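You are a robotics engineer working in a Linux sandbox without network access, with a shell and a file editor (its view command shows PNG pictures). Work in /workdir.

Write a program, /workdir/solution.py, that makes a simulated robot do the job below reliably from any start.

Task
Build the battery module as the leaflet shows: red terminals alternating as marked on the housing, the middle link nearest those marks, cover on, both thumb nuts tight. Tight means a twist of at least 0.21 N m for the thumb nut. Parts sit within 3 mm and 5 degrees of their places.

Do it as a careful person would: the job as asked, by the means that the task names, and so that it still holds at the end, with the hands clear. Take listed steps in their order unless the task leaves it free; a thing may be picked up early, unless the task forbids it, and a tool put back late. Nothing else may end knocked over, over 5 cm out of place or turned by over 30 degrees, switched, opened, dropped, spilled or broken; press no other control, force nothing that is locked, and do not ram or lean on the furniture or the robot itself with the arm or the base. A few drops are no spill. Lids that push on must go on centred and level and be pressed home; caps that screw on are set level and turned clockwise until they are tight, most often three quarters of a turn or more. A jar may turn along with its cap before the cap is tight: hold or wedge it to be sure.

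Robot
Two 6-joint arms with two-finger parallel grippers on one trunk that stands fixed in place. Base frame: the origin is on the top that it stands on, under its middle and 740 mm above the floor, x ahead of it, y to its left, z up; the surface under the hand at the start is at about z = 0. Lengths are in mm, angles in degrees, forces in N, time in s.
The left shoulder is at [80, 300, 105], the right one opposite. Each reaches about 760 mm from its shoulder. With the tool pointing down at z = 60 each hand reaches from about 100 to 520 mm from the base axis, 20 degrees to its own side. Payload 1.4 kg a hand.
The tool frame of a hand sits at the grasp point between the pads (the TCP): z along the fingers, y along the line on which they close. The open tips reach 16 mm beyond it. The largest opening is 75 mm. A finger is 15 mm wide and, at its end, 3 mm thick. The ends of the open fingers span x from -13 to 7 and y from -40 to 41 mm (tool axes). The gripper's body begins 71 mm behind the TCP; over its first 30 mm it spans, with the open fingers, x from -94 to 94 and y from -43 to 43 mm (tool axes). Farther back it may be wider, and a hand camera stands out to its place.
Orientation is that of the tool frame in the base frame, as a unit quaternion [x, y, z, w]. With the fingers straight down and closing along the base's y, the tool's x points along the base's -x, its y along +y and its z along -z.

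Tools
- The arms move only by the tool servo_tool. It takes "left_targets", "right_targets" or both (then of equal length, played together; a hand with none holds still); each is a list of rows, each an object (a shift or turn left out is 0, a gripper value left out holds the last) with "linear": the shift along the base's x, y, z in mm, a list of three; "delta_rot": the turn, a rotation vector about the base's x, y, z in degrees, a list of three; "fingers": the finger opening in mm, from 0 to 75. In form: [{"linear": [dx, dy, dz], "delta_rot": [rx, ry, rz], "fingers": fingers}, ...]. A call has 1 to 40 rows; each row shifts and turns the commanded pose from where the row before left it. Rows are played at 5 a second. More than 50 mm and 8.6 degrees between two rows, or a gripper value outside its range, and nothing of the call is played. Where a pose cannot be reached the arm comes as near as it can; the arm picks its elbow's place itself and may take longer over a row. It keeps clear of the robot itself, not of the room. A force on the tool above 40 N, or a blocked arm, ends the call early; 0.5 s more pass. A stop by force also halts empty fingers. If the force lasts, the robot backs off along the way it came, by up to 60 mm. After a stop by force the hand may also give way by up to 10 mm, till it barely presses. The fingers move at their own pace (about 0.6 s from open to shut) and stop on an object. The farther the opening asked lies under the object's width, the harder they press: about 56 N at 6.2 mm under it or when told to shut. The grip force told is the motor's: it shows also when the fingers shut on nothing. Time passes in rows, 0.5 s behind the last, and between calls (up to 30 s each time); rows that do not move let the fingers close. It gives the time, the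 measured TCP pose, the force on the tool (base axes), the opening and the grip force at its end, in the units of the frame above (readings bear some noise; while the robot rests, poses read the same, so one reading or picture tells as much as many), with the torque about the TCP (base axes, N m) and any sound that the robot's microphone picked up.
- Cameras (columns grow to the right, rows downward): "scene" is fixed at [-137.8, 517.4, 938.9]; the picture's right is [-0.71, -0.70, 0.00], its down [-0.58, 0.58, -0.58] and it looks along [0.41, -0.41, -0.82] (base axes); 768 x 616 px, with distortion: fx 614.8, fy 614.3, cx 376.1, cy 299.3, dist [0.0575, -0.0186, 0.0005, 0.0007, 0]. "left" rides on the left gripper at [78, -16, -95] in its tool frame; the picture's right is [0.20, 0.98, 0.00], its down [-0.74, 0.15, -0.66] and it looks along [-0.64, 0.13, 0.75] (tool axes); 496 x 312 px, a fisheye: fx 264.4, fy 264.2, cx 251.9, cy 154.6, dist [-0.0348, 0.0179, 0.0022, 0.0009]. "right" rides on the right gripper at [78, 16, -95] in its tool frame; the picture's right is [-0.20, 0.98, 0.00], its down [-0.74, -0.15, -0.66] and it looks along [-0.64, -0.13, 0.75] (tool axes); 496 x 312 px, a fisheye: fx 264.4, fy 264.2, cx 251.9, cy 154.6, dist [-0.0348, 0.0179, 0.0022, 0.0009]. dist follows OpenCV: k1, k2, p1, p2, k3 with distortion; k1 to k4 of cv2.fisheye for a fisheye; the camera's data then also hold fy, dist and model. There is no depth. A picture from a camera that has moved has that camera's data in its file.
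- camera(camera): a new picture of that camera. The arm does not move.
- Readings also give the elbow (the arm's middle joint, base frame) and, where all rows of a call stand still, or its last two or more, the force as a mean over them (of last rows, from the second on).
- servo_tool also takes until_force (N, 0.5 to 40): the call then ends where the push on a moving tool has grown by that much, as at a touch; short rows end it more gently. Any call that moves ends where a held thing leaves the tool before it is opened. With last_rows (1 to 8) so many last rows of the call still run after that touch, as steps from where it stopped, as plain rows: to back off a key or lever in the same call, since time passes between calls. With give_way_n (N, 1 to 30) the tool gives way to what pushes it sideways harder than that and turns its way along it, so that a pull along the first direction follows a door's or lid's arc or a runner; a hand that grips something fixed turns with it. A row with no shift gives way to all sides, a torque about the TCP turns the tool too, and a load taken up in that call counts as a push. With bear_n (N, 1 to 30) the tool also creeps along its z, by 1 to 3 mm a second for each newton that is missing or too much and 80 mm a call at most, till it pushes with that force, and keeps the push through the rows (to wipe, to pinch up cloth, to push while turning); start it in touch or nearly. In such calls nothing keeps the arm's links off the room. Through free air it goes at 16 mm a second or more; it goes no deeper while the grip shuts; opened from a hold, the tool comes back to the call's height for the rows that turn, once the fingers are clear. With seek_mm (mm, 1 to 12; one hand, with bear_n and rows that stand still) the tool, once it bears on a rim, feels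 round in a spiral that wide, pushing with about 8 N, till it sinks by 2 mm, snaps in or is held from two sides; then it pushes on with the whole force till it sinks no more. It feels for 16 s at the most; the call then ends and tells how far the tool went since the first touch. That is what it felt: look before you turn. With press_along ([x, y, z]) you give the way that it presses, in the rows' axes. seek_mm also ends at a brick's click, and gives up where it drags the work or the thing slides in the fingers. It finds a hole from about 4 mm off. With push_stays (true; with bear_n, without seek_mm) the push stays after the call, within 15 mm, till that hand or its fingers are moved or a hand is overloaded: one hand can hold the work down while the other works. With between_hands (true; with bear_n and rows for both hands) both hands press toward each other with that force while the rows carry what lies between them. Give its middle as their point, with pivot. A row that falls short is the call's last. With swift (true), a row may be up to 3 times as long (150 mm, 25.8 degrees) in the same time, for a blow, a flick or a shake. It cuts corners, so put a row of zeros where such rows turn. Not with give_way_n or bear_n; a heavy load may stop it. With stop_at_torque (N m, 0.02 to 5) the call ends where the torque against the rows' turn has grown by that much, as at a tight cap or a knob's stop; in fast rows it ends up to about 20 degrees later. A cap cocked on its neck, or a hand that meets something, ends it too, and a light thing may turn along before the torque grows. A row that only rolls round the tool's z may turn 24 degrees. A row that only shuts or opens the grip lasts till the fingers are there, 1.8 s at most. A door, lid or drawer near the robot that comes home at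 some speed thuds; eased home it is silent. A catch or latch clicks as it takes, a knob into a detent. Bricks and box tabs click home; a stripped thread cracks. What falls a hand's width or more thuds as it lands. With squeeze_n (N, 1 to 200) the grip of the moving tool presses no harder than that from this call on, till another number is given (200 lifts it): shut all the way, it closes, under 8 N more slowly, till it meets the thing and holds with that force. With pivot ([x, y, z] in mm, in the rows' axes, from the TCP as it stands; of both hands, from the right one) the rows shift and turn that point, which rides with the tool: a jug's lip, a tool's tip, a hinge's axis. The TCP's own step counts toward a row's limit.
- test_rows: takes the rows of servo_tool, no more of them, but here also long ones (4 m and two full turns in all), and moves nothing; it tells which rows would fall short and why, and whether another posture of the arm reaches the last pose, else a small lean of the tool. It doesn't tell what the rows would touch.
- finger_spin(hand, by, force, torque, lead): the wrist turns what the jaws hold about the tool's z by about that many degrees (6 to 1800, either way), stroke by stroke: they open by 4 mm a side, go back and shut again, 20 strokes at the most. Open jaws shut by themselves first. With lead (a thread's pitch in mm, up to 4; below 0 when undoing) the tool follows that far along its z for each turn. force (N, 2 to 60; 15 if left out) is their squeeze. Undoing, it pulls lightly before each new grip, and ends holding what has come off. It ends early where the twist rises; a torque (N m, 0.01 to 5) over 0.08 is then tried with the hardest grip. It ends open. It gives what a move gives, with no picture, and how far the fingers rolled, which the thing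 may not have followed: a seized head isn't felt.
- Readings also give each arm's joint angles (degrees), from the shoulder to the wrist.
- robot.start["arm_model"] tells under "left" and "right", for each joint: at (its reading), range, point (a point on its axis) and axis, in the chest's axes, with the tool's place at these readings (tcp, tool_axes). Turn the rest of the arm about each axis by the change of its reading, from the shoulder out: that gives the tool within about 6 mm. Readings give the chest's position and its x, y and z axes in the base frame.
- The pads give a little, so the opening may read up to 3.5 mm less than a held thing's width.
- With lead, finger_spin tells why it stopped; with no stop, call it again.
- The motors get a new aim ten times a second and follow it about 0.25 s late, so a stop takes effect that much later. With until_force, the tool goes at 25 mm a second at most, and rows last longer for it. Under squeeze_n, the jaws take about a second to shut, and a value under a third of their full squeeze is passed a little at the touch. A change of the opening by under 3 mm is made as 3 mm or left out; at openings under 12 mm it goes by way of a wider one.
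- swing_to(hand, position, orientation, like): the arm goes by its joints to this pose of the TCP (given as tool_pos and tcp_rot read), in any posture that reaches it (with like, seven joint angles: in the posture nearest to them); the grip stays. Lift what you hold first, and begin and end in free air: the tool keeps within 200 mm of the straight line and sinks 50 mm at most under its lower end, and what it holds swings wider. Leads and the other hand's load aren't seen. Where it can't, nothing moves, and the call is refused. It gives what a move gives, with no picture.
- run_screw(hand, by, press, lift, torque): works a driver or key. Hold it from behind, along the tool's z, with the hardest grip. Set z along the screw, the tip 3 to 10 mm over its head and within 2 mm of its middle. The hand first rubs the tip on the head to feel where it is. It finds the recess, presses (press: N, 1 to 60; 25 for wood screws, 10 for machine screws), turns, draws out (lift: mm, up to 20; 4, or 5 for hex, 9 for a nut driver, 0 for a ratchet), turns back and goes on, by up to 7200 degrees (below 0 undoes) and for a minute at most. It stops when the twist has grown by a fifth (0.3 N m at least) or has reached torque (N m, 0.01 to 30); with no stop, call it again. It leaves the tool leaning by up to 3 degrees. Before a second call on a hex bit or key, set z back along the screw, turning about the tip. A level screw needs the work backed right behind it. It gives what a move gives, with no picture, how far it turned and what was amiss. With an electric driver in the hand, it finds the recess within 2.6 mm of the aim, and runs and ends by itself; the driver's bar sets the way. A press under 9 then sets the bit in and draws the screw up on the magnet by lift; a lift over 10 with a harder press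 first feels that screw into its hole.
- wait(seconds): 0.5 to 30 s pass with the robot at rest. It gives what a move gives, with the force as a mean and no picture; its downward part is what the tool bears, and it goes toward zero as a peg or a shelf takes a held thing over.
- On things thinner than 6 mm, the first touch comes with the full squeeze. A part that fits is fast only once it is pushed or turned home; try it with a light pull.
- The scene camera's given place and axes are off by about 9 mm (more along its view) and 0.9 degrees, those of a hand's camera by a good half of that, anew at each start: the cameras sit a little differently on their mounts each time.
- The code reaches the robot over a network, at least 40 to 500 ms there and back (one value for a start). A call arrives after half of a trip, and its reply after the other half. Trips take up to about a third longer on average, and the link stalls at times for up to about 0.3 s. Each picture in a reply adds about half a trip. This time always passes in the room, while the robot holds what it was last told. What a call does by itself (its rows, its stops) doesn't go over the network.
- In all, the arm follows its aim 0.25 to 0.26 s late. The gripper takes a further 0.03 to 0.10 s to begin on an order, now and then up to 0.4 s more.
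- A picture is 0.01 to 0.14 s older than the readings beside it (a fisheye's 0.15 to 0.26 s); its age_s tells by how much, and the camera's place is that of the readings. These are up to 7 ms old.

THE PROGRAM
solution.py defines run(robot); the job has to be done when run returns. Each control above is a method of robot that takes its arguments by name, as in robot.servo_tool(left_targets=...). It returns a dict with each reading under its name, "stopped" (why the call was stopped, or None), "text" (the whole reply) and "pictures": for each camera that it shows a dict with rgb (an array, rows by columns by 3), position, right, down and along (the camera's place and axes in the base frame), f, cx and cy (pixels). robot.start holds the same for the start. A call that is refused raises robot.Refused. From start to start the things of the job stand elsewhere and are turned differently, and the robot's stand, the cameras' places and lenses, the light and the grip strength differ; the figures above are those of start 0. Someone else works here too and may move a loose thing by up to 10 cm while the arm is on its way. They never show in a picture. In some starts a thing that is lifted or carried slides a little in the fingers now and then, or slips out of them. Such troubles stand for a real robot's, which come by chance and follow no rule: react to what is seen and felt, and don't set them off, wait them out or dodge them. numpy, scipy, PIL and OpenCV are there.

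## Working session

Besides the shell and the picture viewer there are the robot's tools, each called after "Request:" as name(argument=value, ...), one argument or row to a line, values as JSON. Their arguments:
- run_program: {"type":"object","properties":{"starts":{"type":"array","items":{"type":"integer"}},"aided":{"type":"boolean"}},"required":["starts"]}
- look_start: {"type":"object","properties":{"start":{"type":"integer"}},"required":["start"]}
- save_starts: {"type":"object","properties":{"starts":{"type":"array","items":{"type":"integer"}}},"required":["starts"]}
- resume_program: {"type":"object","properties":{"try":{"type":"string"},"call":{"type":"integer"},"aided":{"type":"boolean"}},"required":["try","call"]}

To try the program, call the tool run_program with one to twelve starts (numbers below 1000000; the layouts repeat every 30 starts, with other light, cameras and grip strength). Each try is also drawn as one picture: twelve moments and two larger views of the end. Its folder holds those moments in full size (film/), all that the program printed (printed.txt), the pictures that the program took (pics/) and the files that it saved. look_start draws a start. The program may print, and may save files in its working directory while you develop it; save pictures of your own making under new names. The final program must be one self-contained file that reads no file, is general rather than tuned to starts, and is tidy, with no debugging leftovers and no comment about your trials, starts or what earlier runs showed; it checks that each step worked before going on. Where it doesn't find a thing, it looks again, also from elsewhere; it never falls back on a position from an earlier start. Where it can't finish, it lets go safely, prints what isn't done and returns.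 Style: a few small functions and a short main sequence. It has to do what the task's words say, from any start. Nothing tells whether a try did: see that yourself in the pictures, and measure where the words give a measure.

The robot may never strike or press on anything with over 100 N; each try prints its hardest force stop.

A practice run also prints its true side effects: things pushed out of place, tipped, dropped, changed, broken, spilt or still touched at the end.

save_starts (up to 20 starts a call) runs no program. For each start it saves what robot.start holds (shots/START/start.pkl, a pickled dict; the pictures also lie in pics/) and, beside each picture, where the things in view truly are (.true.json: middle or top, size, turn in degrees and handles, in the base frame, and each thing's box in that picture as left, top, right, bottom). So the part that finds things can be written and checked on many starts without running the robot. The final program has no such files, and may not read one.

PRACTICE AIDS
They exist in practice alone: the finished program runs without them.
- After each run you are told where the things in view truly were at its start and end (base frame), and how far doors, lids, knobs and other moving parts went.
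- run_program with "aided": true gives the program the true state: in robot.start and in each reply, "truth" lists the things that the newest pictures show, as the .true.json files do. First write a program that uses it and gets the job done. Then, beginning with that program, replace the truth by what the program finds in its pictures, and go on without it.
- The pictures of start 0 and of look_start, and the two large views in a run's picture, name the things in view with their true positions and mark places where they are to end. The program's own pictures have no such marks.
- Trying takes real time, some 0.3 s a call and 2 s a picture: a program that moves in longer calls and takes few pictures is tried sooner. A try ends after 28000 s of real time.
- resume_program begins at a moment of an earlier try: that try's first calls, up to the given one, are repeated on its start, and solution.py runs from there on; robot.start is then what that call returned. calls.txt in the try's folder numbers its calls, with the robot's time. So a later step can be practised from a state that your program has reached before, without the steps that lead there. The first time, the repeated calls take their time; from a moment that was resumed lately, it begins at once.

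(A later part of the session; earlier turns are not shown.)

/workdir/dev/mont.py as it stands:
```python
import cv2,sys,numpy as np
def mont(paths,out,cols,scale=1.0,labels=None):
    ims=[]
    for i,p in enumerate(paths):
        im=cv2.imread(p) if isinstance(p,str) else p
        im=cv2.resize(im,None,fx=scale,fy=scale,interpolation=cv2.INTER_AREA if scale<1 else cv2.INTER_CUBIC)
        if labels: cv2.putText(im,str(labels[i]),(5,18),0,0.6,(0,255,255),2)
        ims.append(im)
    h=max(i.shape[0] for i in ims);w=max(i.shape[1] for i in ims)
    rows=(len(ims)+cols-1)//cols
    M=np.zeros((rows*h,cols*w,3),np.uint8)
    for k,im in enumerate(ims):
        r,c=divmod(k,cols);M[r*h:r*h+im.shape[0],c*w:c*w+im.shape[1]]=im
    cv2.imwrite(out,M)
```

```bash
cd /workdir/runs/004_start3; ls . pics film; cut -c1-420 printed.txt | head -90; cat calls.txt | cut -c1-200
```

```text
.:
calls.txt
film
film.png
log.pkl
pics
printed.txt
solution.py

film:
00_0s.png
01_3s.png
02_3s.png
03_9s.png
04_9s.png
05_14s.png
06_14s.png
07_19s.png
08_19s.png
09_26s.png
10_26s.png
11_30s.png

pics:
000_left.json
000_left.png
000_right.json
000_right.png
000_scene.json
000_scene.png
003_scene.json
003_scene.png
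005_left.json
005_left.png
008_left.json
008_left.png
010_left.json
010_left.png
013_left.json
013_left.png
015_left.json
015_left.png
017_left.json
017_left.png
020_left.json
020_left.png
022_left.json
022_left.png
025_left.json
025_left.png
027_left.json
027_left.png
[{'name': 'small cell', 'centre': [432.0, 171.0, 54.0], 'size': [26.0, 56.0, 108.0], 'yaw': 120.0, 'tilt': 0, 'foot_top_z': [0.0, 108.0]}, {'name': 'small cell', 'centre': [356.0, 209.0, 54.0], 'size': [26.0, 56.0, 108.0], 'yaw': 167.0, 'tilt': 0, 'foot_top_z': [0.0, 108.0]}, {'name': 'small cell', 'centre': [532.0, 294.0, 54.0], 'size': [26.0, 56.0, 108.0], 'yaw': 77.0, 'tilt': 0, 'foot_top_z': [0.0, 108.0]}, {'name
['Refused', 'start']
left cmd [380. 300. 250.] err [  17.3   -5.2 -102.1] [ 0.1 -0.8  0.1] F [-3.2, -0.4, -4.6] q [0.5, 25.1, 0.0, 68.5, 86.1, 89.5, 0.7] None [] 1.1
clock: 1.1
left_tool_pos: [397.3, 294.8, 147.9]
left_tcp_rot: [-0.002, 1.0, -0.004, 0.002]
left_contact_force: [-3.2, -0.4, -4.6]
left_moment: [0.0, -0.21, 0.0]
left_grip_width: 75.0
left_grasp_force: 0.0
left_joint angles: [0.5, 25.1, 0.0, 68.5, 86.1, 89.5, 0.7]
left_elbow: [191.9, 298.9, 344.0]
left hand out of reach, approached as far as the arm can: row 2 (row 2: joint 4 at its end (1 is at the shoulder); short by 15.0 mm and 0.0 degrees)
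right_tool_pos: [398.3, -294.9, 122.4]
right_tcp_rot: [0.003, 1.0, 0.004, -0.009]
right_contact_force: [0.5, -0.1, 0.7]
right_moment: [0.01, 0.0, -0.02]
right_grip_width: 75.0
right_grasp_force: 0.0
right_joint angles: [0.5, 25.9, 0.0, 73.5, 81.7, 89.5, 0.8]
right_elbow: [194.9, -298.9, 343.0]
left joints allow a turn about the tool's z of: [120.0, -120.0]
chest position: [-0.0, 0.0, 104.8]
chest axes: [[1.0, 0.0, 0.0], [0.0, 1.0, 0.0], [0.0, 0.0, 1.0]]
dict_keys(['stopped', 'text', 'clock', 'left_tool_pos', 'left_tcp_rot', 'left_contact_force', 'left_moment', 'left_grip_width', 'left_grasp_force', 'left_joint angles', 'left_elbow', 'left hand out of reach, approached as far as the arm can', 'right_tool_pos', 'right_tcp_rot', 'right_contact_force', 'right_moment', 'right_grip_width', 'right_grasp_force', 'right_joint angles', 'right_elbow', "left joints allow a turn
right cmd [ 300. -350.  250.] err [ 70.1  38.2 -89.1] [-0.  -0.8 -0.5] F [4.8, 0.0, 2.6] q [-2.2, 19.3, 0.0, 73.8, 87.1, 89.6, -1.4] None [] 2.7
taken
dict_keys(['stopped', 'text', 'taken', 'truth', 'pictures'])
left cmd [470. 120. 260.] err [ 10.1  -3.  -96.4] [-0.3  0.8 -0.7] F [2.3, -1.5, 2.4] q [26.6, 21.7, 0.0, 73.3, 53.5, 104.0, 22.0] None [] 6.0
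left cmd [470.   0. 260.] err [ 13.   -6.2 -91.4] [-0.9 -0.6 -0.9] F [-6.5, 7.2, -4.0] q [39.9, 43.7, 0.0, 37.2, 69.5, 110.8, 33.7] None [] 8.6
left cmd [430.   0. 200.] err [  14.6    1.  -108.5] [ 1.9  0.9 -0.1] F [9.8, -7.7, 2.8] q [40.5, 41.9, 0.0, 55.0, 65.4, 106.8, 37.4] None [] 11.0
left cmd [420.   0. 200.] err [  11.2   -4.4 -107.6] [1.3 0.9 0.8] F [7.4, -6.6, 1.8] q [40.2, 35.6, 0.0, 65.6, 55.7, 95.0, 9.8] None [] 13.7
left cmd [370.   0. 200.] err [ 46.1 -14.3 -95.1] [ -6.3 -20.8 -14.4] F [-11.1, 8.3, -5.6] q [39.7, 51.0, 0.0, 34.9, 82.4, 91.5, 24.6] None [] 16.2
left cmd [370.   0. 200.] err [  35.4   -2.5 -100. ] [ -2.1 -15.3 -14.6] F [6.4, -4.6, 2.5] q [41.3, 40.1, 0.0, 55.2, 70.7, 96.7, 25.8] None [] 18.5
left cmd [370.   0. 120.] err [ 31.8   0.3 -46.3] [ -3.7 -18.  -14.2] F [-0.7, 1.9, 19.5] q [41.4, 34.4, 0.0, 70.8, 57.6, 96.9, 26.0] None [] 20.9
left cmd [300.   0. 120.] err [ 88.8  -6.  -49.6] [ -3.9 -28.8 -12.7] F [7.9, 3.8, 13.3] q [45.6, 24.9, 0.0, 88.0, 41.7, 104.5, 29.4] None [] 23.3
left cmd [240.   0.  70.] err [139.4  -7.7  -8.5] [ -2.9 -40.4 -13.1] F [12.0, 13.1, 22.8] q [50.2, 18.4, 0.0, 103.2, 24.9, 114.2, 29.1] None [] 25.7
left cmd [240.   0. 200.] err [  37.3   -2.3 -105.3] [ -1.2 -16.6 -14.9] F [-0.4, 0.5, -4.0] q [55.2, 18.3, 0.0, 89.3, 60.3, 101.4, 39.0] None [] 28.5
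[{'name': 'small cell', 'centre': [432.0, 171.0, 54.0], 'size': [26.0, 56.0, 108.0], 'yaw': 120.0, 'tilt': 0, 'foot_top_z': [0.0, 108.0]}, {'name': 'small cell', 'centre': [356.0, 209.0, 54.0], 'size': [26.0, 56.0, 108.0], 'yaw': 167.0, 'tilt': 0, 'foot_top_z': [0.0, 108.0]}, {'name': 'small cell', 'centre': [532.0, 294.0, 54.0], 'size': [26.0, 56.0, 108.0], 'yaw': 77.0, 'tilt': 0, 'foot_top_z': [0.0, 108.0]}, {'name
{'stopped': None, 'text': 'left hand would fall short: row 1 (row 1: joint 4 at its end (1 is at the shoulder); short by 116.0 mm and 0.0 degrees; no clear posture reaches the last pose from here; it does with the tool turned by [-7.0, -29.0, 0.0] degrees about the base axes)', 'left hand would fall short': 'row 1 (row 1: joint 4 at its end (1 is at the shoulder); short by 116.0 mm and 0.0 degrees; no clear posture r
1 1.1 s servo_tool
2 2.7 s servo_tool
3 3.2 s camera
4 6.0 s servo_tool
5 6.4 s camera
6 8.6 s servo_tool
7 9.1 s camera
8 11.0 s servo_tool
9 11.5 s camera
10 13.7 s servo_tool
11 14.2 s camera
12 16.2 s servo_tool
13 16.7 s camera
14 18.5 s servo_tool
15 19.0 s camera
16 20.9 s servo_tool
17 21.4 s camera
18 23.3 s servo_tool
19 23.8 s camera
20 25.7 s servo_tool
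21 26.1 s camera
22 28.5 s servo_tool
23 28.9 s camera
24 29.6 s test_rows
```

```bash
cd /workdir/dev; python3 -c "
from mont import *
import glob
f=sorted(glob.glob('../runs/004_start3/pics/*left.png'))[1:]
mont(f[:6],'a.png',2,1.8,[x[-12:] for x in f[:6]])
mont(f[6:],'b.png',2,1.8,[x[-12:] for x in f[6:]])
"
```

```text
(no output)
```

View /workdir/dev/a.png

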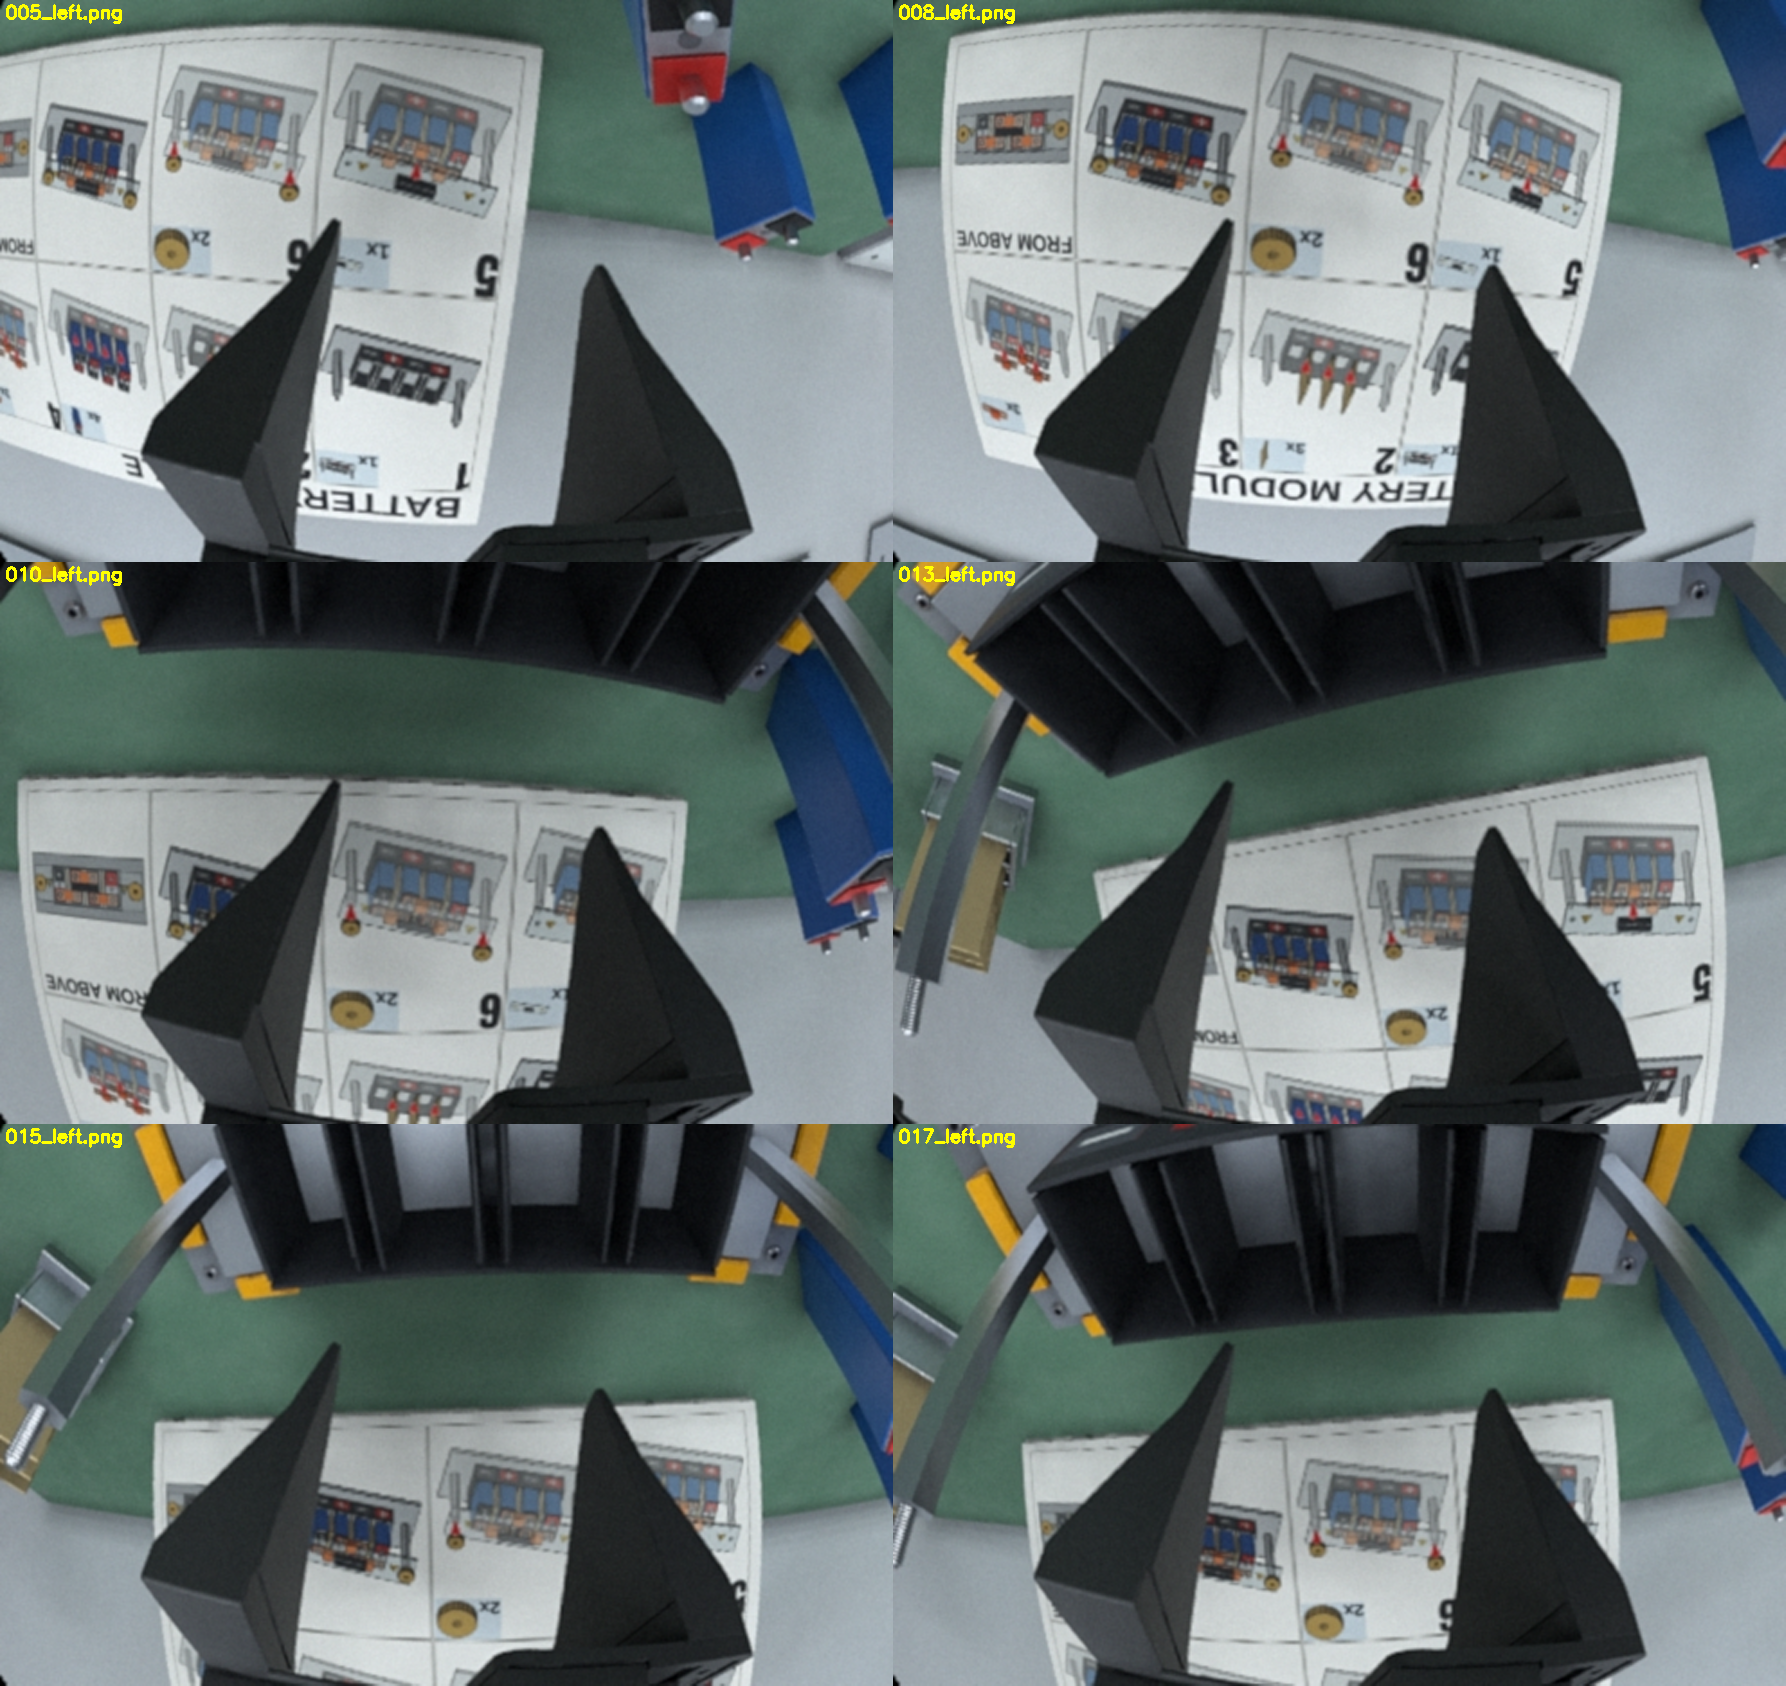

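View /workdir/dev/b.png

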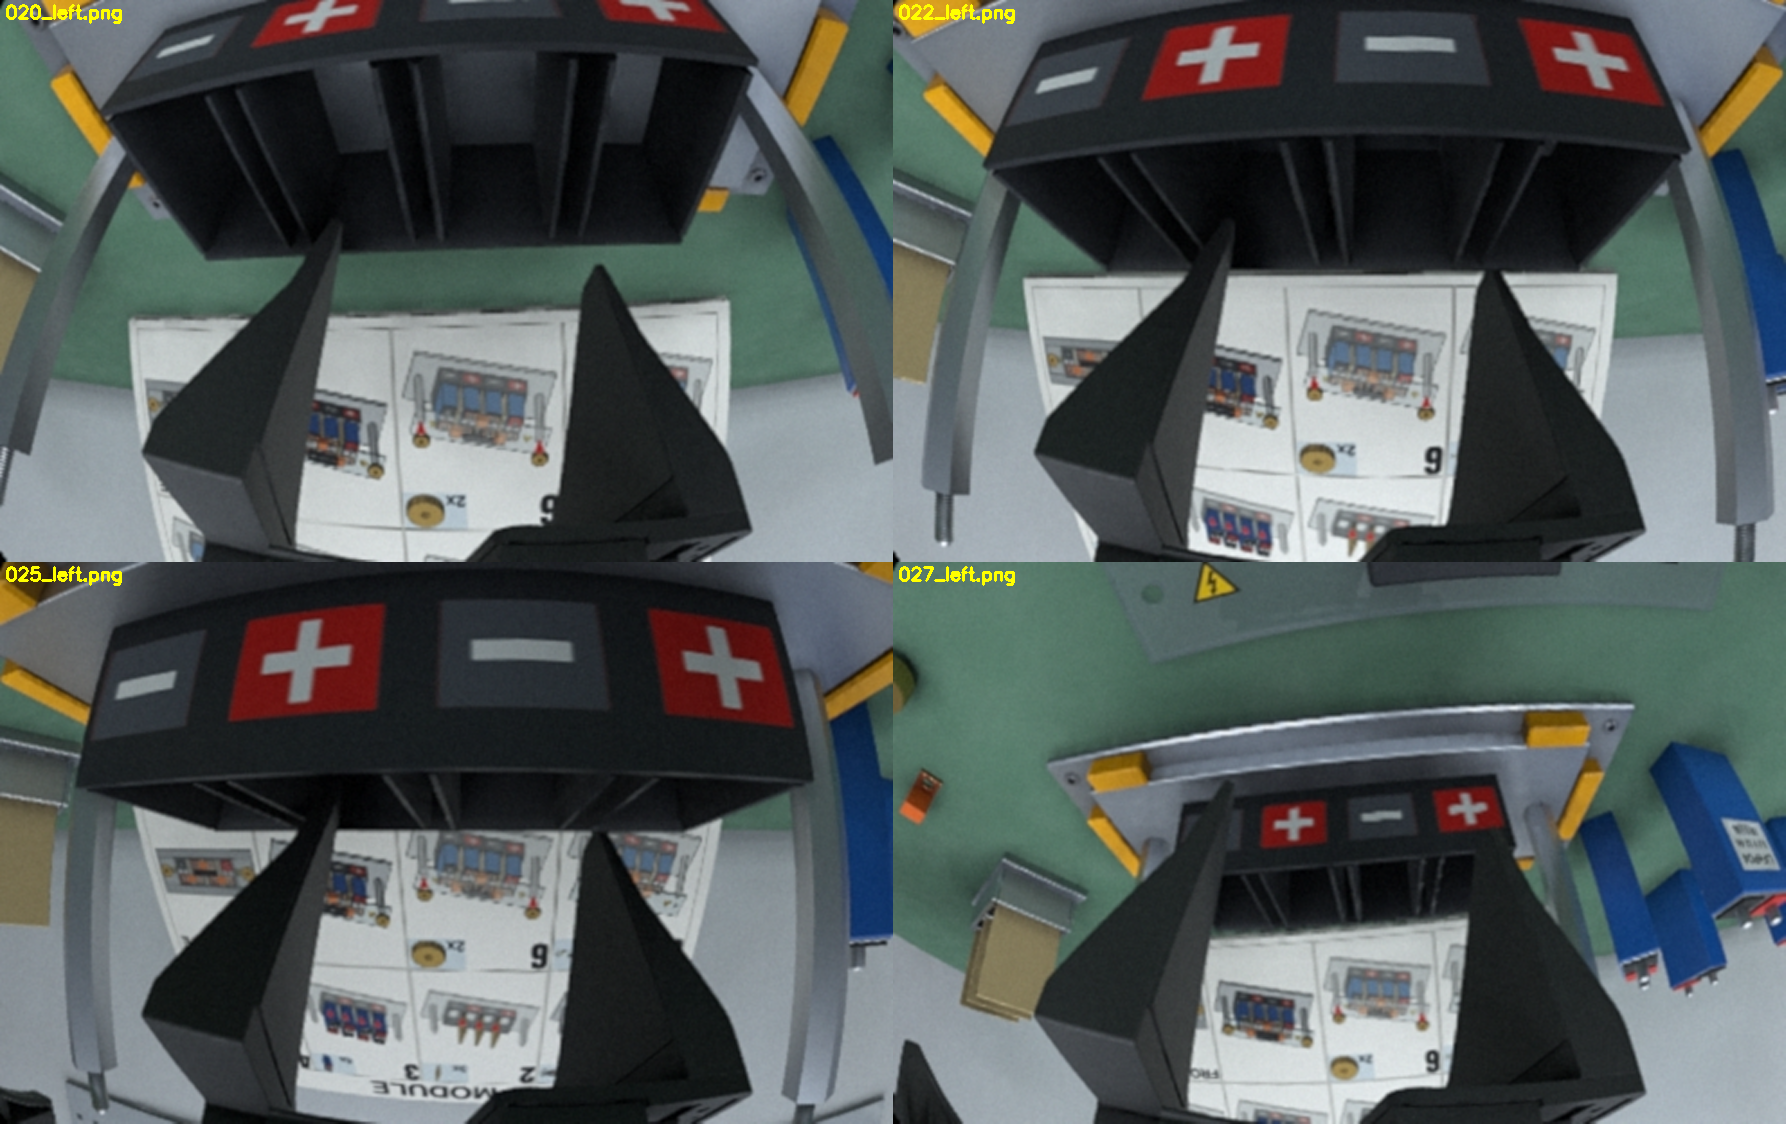

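```bash
cd /workdir/dev; python3 -c "
import cv2,numpy as np
a=cv2.imread('../runs/004_start3/pics/008_left.png')[::-1,::-1]
b=a[185:295,270:470]
c=a[70:170,380:480]
d=cv2.imread('../runs/004_start3/pics/005_left.png')[::-1,::-1][70:300,200:496]
out=np.zeros((1400,1600,3),np.uint8)
B=cv2.resize(b,None,fx=7,fy=7,interpolation=cv2.INTER_LANCZOS4);out[:770,:1400]=B
C=cv2.resize(c,None,fx=6,fy=6,interpolation=cv2.INTER_LANCZOS4);out[780:1380,:600]=C
D=cv2.resize(d[:110,20:296],None,fx=3.6,fy=3.6,interpolation=cv2.INTER_LANCZOS4);out[780:780+D.shape[0],604:604+D.shape[1]]=D
cv2.imwrite('a.png',out)
"
```

```text
(no output)
```

View /workdir/dev/a.png

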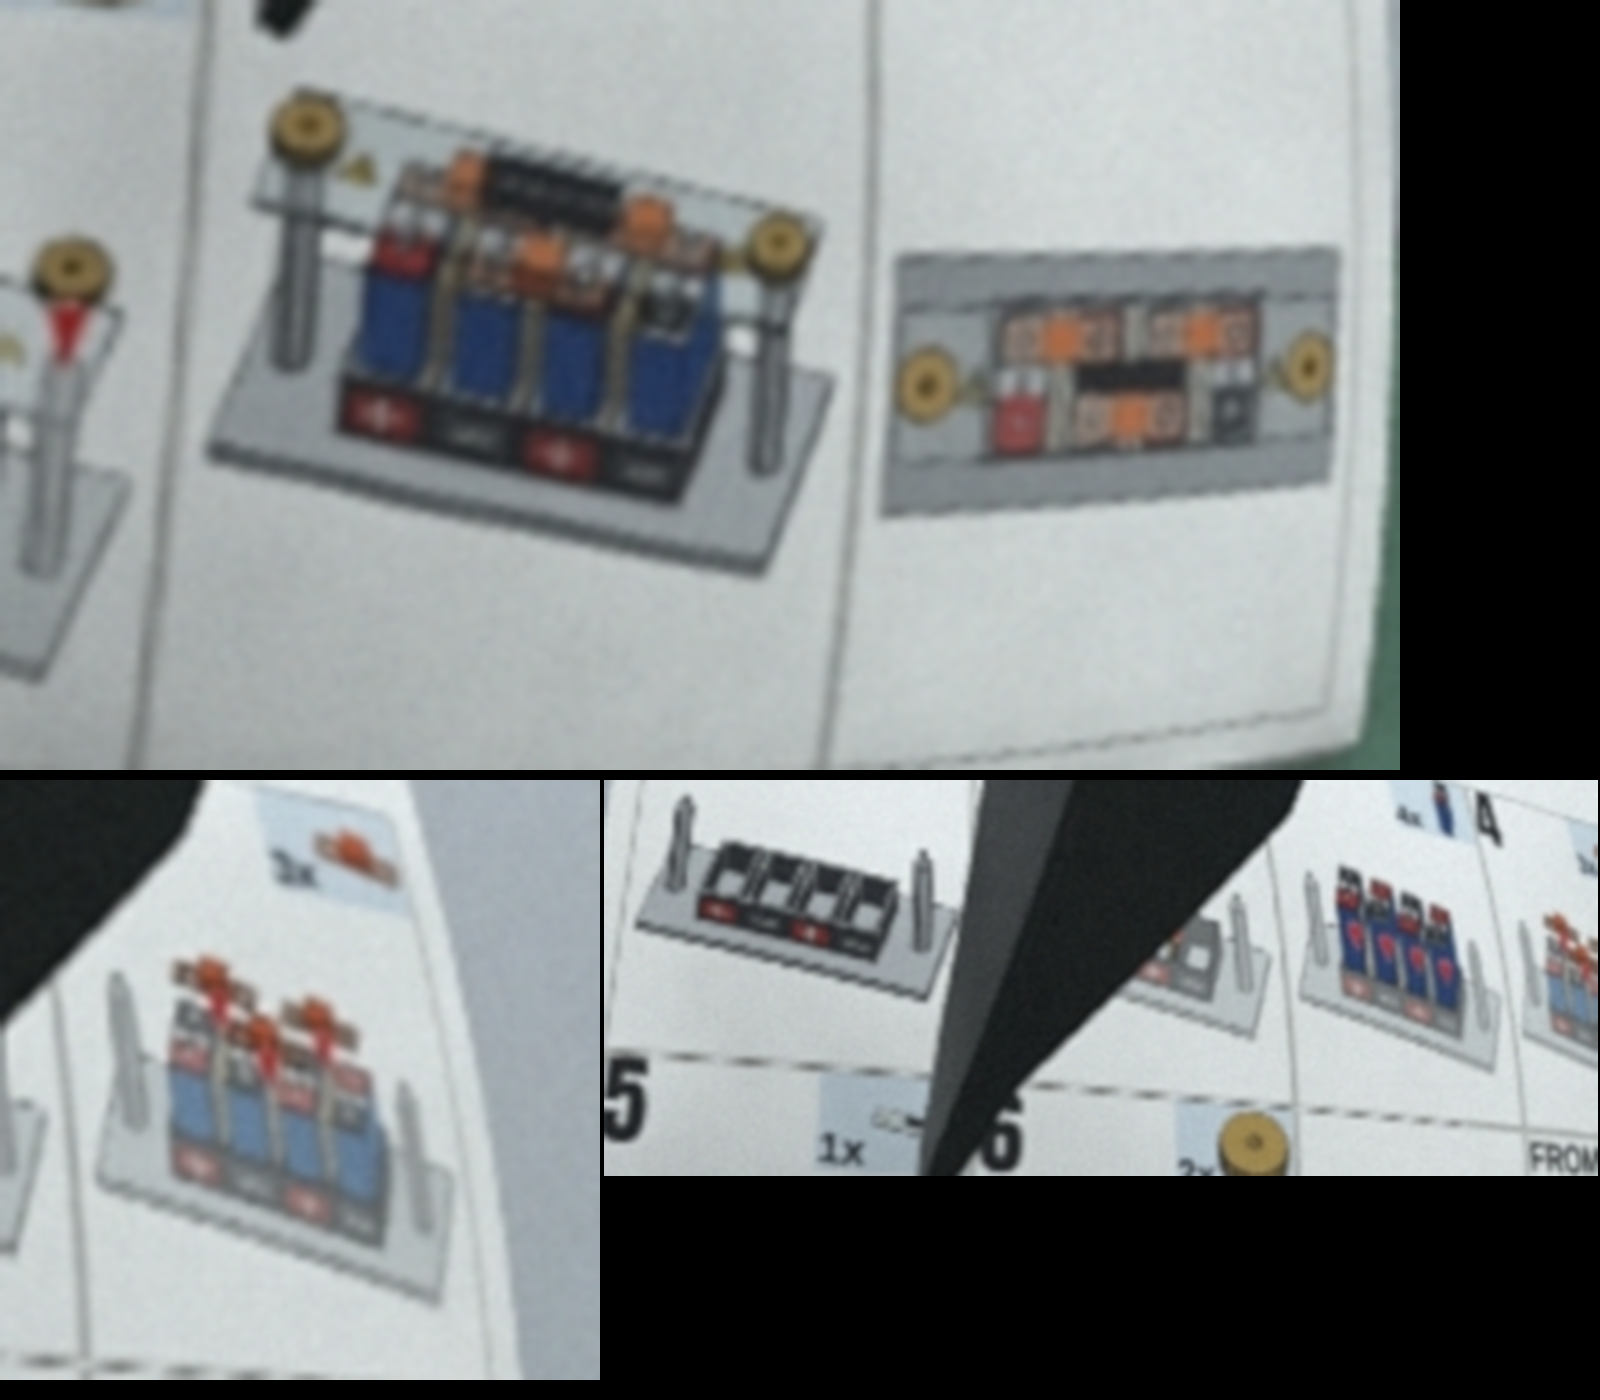

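```bash
cd /workdir/dev; python3 -c "
import cv2,numpy as np
from mont import *
def crop(i,x,y,w=200,h=260):
    a=cv2.imread(f'../shots/{i}/pics/000_scene.png')[y:y+h,x:x+w]
    return np.clip(((a/255.)**0.6)*255,0,255).astype(np.uint8)
mont([crop(29,200,40),crop(29,568,40),crop(6,540,200),crop(2,240,0),crop(2,20,350),crop(5,500,130)],'a.png',3,2.8)
"
cat > kin.py <<'E'
import numpy as np
from scipy.spatial.transform import Rotation as Rot
def turn(axis,deg):
    c,s=np.cos(np.radians(deg)),np.sin(np.radians(deg))
    i,j=(axis+1)%3,(axis+2)%3
    R=np.eye(3);R[i,i]=R[j,j]=c;R[j,i]=s;R[i,j]=-s
    return R
def frame(p=(0,0,0),R=np.eye(3)):
    T=np.eye(4);T[:3,:3]=R;T[:3,3]=p;return T
SIDE={'left':1,'right':-1}
LINKS=[((60,300,105),2),((20,0,0),1),((0,0,264),1),((-60,0,245),1),((0,0,74),0),((0,0,0),2)]
TCP=frame((44,0,166.3))
def chain(h,q):
    T=np.eye(4);out=[]
    for k,((p,ax),a) in enumerate(zip(LINKS,q)):
        p=np.array(p,float)*(1,SIDE[h],1)
        T=T@frame(p,turn(ax,a));out.append(T)
    out.append(T@TCP);return out
def fk(h,q): return chain(h,q)[-1]
def fromread(h,j):
    s=SIDE[h]
    return np.array([-s*j[0],j[1],j[3],j[4],-s*(j[5]-90),-s*j[6]])
def ik(h,T):
    W=(T@np.linalg.inv(TCP))[:3,3]-(60,300*SIDE[h],105)
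    q1=np.degrees(np.arctan2(W[1],W[0]))
    M=turn(2,-q1)@T[:3,:3]
    pitch=np.degrees(np.arctan2(M[0,2],M[2,2]))%360
    q5=np.degrees(np.arcsin(-M[1,2])); q6=np.degrees(np.arctan2(M[1,0],M[1,1]))
    r=np.hypot(W[0],W[1])-20-74*np.sin(np.radians(pitch)); z=W[2]-74*np.cos(np.radians(pitch))
    L1,L2=264,np.hypot(60,245)
    c=(r*r+z*z-L1*L1-L2*L2)/(2*L1*L2)
    if abs(c)>1: return None
    e=np.arccos(c)
    q2=np.degrees(np.arctan2(r,z)-np.arctan2(L2*np.sin(e),L1+L2*c))
    q3=np.degrees(e+np.arctan2(60,245))
    return np.array([q1,q2,q3,pitch-q2-q3,q5,q6])
LO=np.array([-140,-88,16,-88,-88,-118]);HI=np.array([140,118,175,88,88,118])
def margin(q): return -99 if q is None else min((q-LO).min(),(HI-q).min())
def pose(p,heading=0,tilt=0): return frame(p,turn(2,heading)@turn(1,180-tilt))
def readpose(r,h): return frame(r[h+'_tool_pos'],Rot.from_quat(r[h+'_tcp_rot']).as_matrix())
E
python3 -c "
from kin import *
import pickle
np.set_printoptions(precision=2,suppress=True,linewidth=200)
for i in (0,6,20):
  s=pickle.load(open(f'../shots/{i}/start.pkl','rb'))
  for h in SIDE:
    m=s['arm_model'][h];q=fromread(h,m['at']);T=fk(h,q)
    print(T[:3,3]-(0,0,105)-m['tcp'],np.abs(T[:3,:3].T-np.array(m['tool_axes'])).max(),ik(h,T)-q)
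for tag,r in pickle.load(open('../runs/004_start3/log.pkl','rb'))[:12]:
  if tag=='go':
    h='left';print(ik(h,readpose(r,h))-fromread(h,r[h+'_joint angles']))
print('max z by radial distance (left arm, heading rel radial, tilt)')
for hd in (0,45,90):
  for tilt in (0,10,20,30,45):
    print(hd,tilt,[max([z for z in range(0,500,5) if margin(ik('left',pose((60+r,300,z),hd,tilt)))>2] or [-1]) for r in range(150,651,50)])
"
```

```text
[ 0.01 -0.01 -0.04] 4.988333757405261e-05 [ 0. -0.  0. -0. -0.  0.]
[-0.03 -0.06 -0.04] 8.927663454204749e-05 [-0. -0.  0. -0.  0. -0.]
[ 0.   -0.06 -0.07] 0.00015470376431429497 [ 0. -0.  0. -0.  0.  0.]
[ 0.01  0.02 -0.03] 0.0001098801946200793 [-0. -0.  0. -0.  0.  0.]
[ 0.02  0.01 -0.08] 9.907453994818446e-05 [-0. -0.  0.  0.  0. -0.]
[-0.   -0.01 -0.08] 4.9254518478925036e-05 [-0. -0.  0. -0.  0. -0.]
[-0.06  0.01  0.03  0.02 -0.04 -0.09]
[-0.04  0.01  0.    0.05 -0.04 -0.07]
[ 0.03  0.09 -0.19  0.08  0.01 -0.  ]
[-0.01  0.2  -0.32  0.15 -0.1  -0.03]
[ 0.01 -0.06  0.1  -0.07  0.07  0.01]
[ 0.02  0.01  0.09 -0.07  0.04 -0.01]
[-0.07 -0.2   0.32 -0.18 -0.09 -0.1 ]
max z by radial distance (left arm, heading rel radial, tilt)
0 0 [160, 170, 170, 160, 135, 100, 40, -1, -1, -1, -1]
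0 10 [185, 200, 205, 205, 190, 165, 120, 45, -1, -1, -1]
0 20 [215, 240, 250, 250, 240, 220, 190, 130, 25, -1, -1]
0 30 [255, 280, 295, 300, 290, 275, 250, 200, 130, 5, -1]
0 45 [320, 350, 365, 370, 370, 355, 325, 290, 240, 170, 60]
45 0 [155, 165, 170, 160, 145, 110, 60, -1, -1, -1, -1]
45 10 [175, 190, 195, 195, 180, 155, 115, 40, -1, -1, -1]
45 20 [190, 210, 220, 225, 215, 195, 165, 105, -1, -1, -1]
45 30 [195, 230, 250, 255, 250, 235, 210, 160, 75, -1, -1]
45 45 [175, 250, 285, 305, 305, 295, 275, 235, 170, 70, -1]
90 0 [145, 160, 170, 165, 155, 135, 95, 30, -1, -1, -1]
90 10 [140, 160, 165, 165, 155, 130, 95, 30, -1, -1, -1]
90 20 [130, 150, 160, 155, 145, 125, 90, 25, -1, -1, -1]
90 30 [110, 130, 145, 145, 135, 115, 80, 10, -1, -1, -1]
90 45 [-1, -1, -1, 115, 105, 85, 50, -1, -1, -1, -1]
```

View /workdir/dev/a.png

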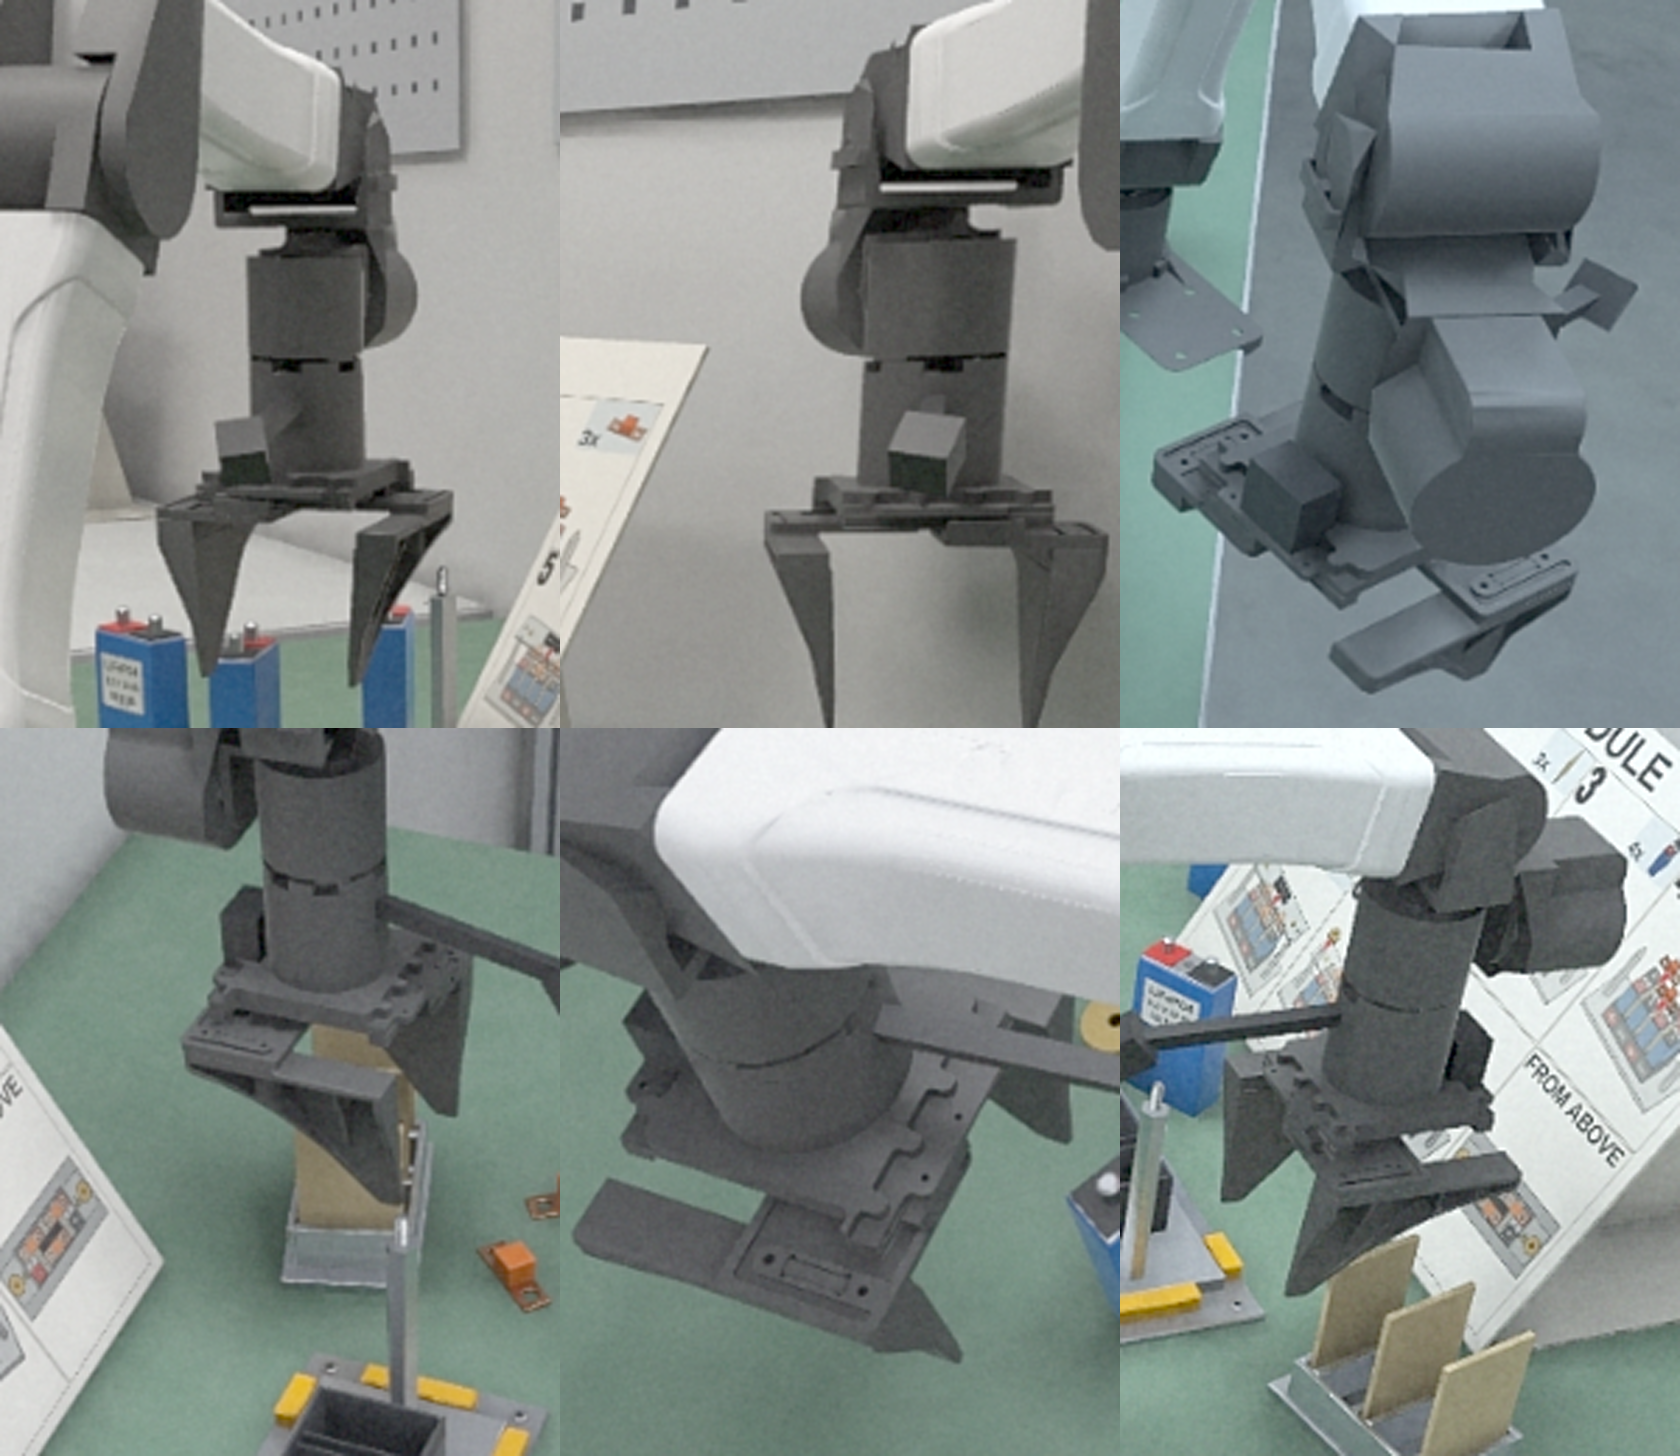

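```bash
cd /workdir; cat > dev/explib.py <<'E'
import pickle
LOG=[]
class Ex:
    def __init__(s,robot):
        s.r=robot; s.last=robot.start
        s.cmd={h:readpose(s.last,h) for h in SIDE}
        LOG.append(('start',None,None,robot.start))
    def play(s,h,Ts,fingers=None,settle=1,quiet=False,**kw):
        rows=[]
        for T in Ts:
            A=s.cmd[h]
            row={'linear':list(T[:3,3]-A[:3,3]),'delta_rot':list(Rot.from_matrix(T[:3,:3]@A[:3,:3].T).as_rotvec(degrees=True))}
            if fingers is not None: row['fingers']=fingers
            rows.append(row); s.cmd[h]=T
        rows+=[{}]*settle
        for i in range(0,len(rows),40):
            r=s.r.servo_tool(**{h+'_targets':rows[i:i+40]},**kw)
        s.last=r; LOG.append(('go',h,s.cmd[h],r))
        M=readpose(r,h);T=s.cmd[h]
        if not quiet: print(h,T[:3,3].round(1),'err',(M[:3,3]-T[:3,3]).round(1),'dq',(fromread(h,r[h+'_joint angles'])-ik(h,T)).round(1),'F',r[h+'_contact_force'],r['stopped'],[k for k in r if 'reach' in k],r['clock'])
        return r
    def goq(s,h,q1,**kw):
        q0=ik(h,s.cmd[h]); n=1
        while True:
            Ts=[fk(h,q0+(q1-q0)*k/n) for k in range(n+1)]
            if all(np.linalg.norm(a[:3,3]-b[:3,3])<35 and Rot.from_matrix(a[:3,:3]@b[:3,:3].T).magnitude()<np.radians(8) for a,b in zip(Ts,Ts[1:])): break
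            n+=1
        return s.play(h,Ts[1:],**kw)
    def go(s,h,p,hd=0,tilt=0,**kw):
        q=ik(h,pose(p,hd,tilt))
        if margin(q)<1: print('unreachable',h,p,hd,tilt); return None
        return s.goq(h,q,**kw)
    def pic(s,c,tag='pic'):
        r=s.r.camera(camera=c); LOG.append((tag,c,s.last,r)); return r
    def see(s,h,p,hd,tilt,tag):
        if s.go(h,p,hd,tilt): s.pic(h,tag)
    def save(s):
        pickle.dump(LOG,open('log.pkl','wb'))
E
cat dev/kin.py dev/explib.py > solution.py; cat >> solution.py <<'E'
def run(robot):
    np.set_printoptions(precision=2,suppress=True,linewidth=200)
    e=Ex(robot)
    L,R='left','right'
    e.go(L,[400,300,230],0,35); e.go(R,[400,-300,230],0,35)
    for k in range(3): e.play(L,[],settle=2)
    # friction test
    q=ik(L,e.cmd[L])
    for d in [0.5,1,1.5,2,2.5,3,2.5,2,1.5,1,0.5,0,-0.5,-1,-0.5,0]:
        e.goq(L,q+d*np.array([1,1,1,1,1,1]))
    for p,hd,t in [([370,0,200],0,35),([330,0,200],0,28),([300,0,190],-20,22),([300,60,190],-45,20),([340,60,200],-60,25),([360,100,190],-80,22),([380,170,190],-90,30),([330,160,190],-60,18),([260,100,190],-35,14),([260,0,190],0,25),([280,-60,200],15,40),([380,20,195],-45,25)]:
        e.see(L,p,hd,t,'housing')
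    # cells
    for p,hd,t in [([356,215,160],0,5),([340,215,140],-30,5),([300,300,140],-60,10),([400,300,140],30,10),([440,370,135],0,10),([400,370,150],0,25)]:
        e.see(L,p,hd,t,'cell')
    e.go(L,[226,382,150],0,0)
    for p,hd,t in [([226,382,60],0,0),([226,382,35],0,0),([210,382,35],30,25)]:
        e.see(L,p,hd,t,'nut')
    e.go(L,[226,382,150],0,0)
    e.go(L,[230,120,150],-30,0)
    for p,hd,t in [([230,100,110],-30,0),([230,49,110],-86,0),([230,49,60],-86,0),([230,130,50],-86,0),([230,-20,50],-86,0),([230,49,90],4,0),([230,49,60],4,0),([230,49,150],-30,0)]:
        e.see(L,p,hd,t,'cover')
    e.go(L,[250,200,220],-40,30)
    # grippers seen by each other
    e.go(L,[250,90,220],-90,45)
    for p,hd,t in [([250,-110,200],0,20),([250,-110,200],90,45),([250,-130,200],45,20)]:
        if e.go(R,p,hd,t): e.pic(L,'grip'); e.pic(R,'grip'); e.pic('scene','grip')
    e.go(L,[300,300,220],0,30)
    for p,hd,t in [([370,0,200],0,35),([330,0,200],0,28),([300,-60,190],45,20),([360,-100,190],80,22),([380,-170,190],90,30),([260,-100,190],35,14)]:
        e.see(R,p,hd,t,'housing')
    for p,hd,t in [([400,-274,160],32,15),([448,-274,140],32,15),([420,-300,140],-20,10),([430,-250,140],-58,10)]:
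        e.see(R,p,hd,t,'sep')
    e.go(R,[253,-368,140],0,0)
    for p,hd,t in [([253,-368,60],0,0),([253,-368,40],4,0),([253,-368,40],-86,0),([253,-368,40],-45,20),([253,-368,140],0,0)]:
        e.see(R,p,hd,t,'link')
    e.save()
E
```

```text
(no output)
```

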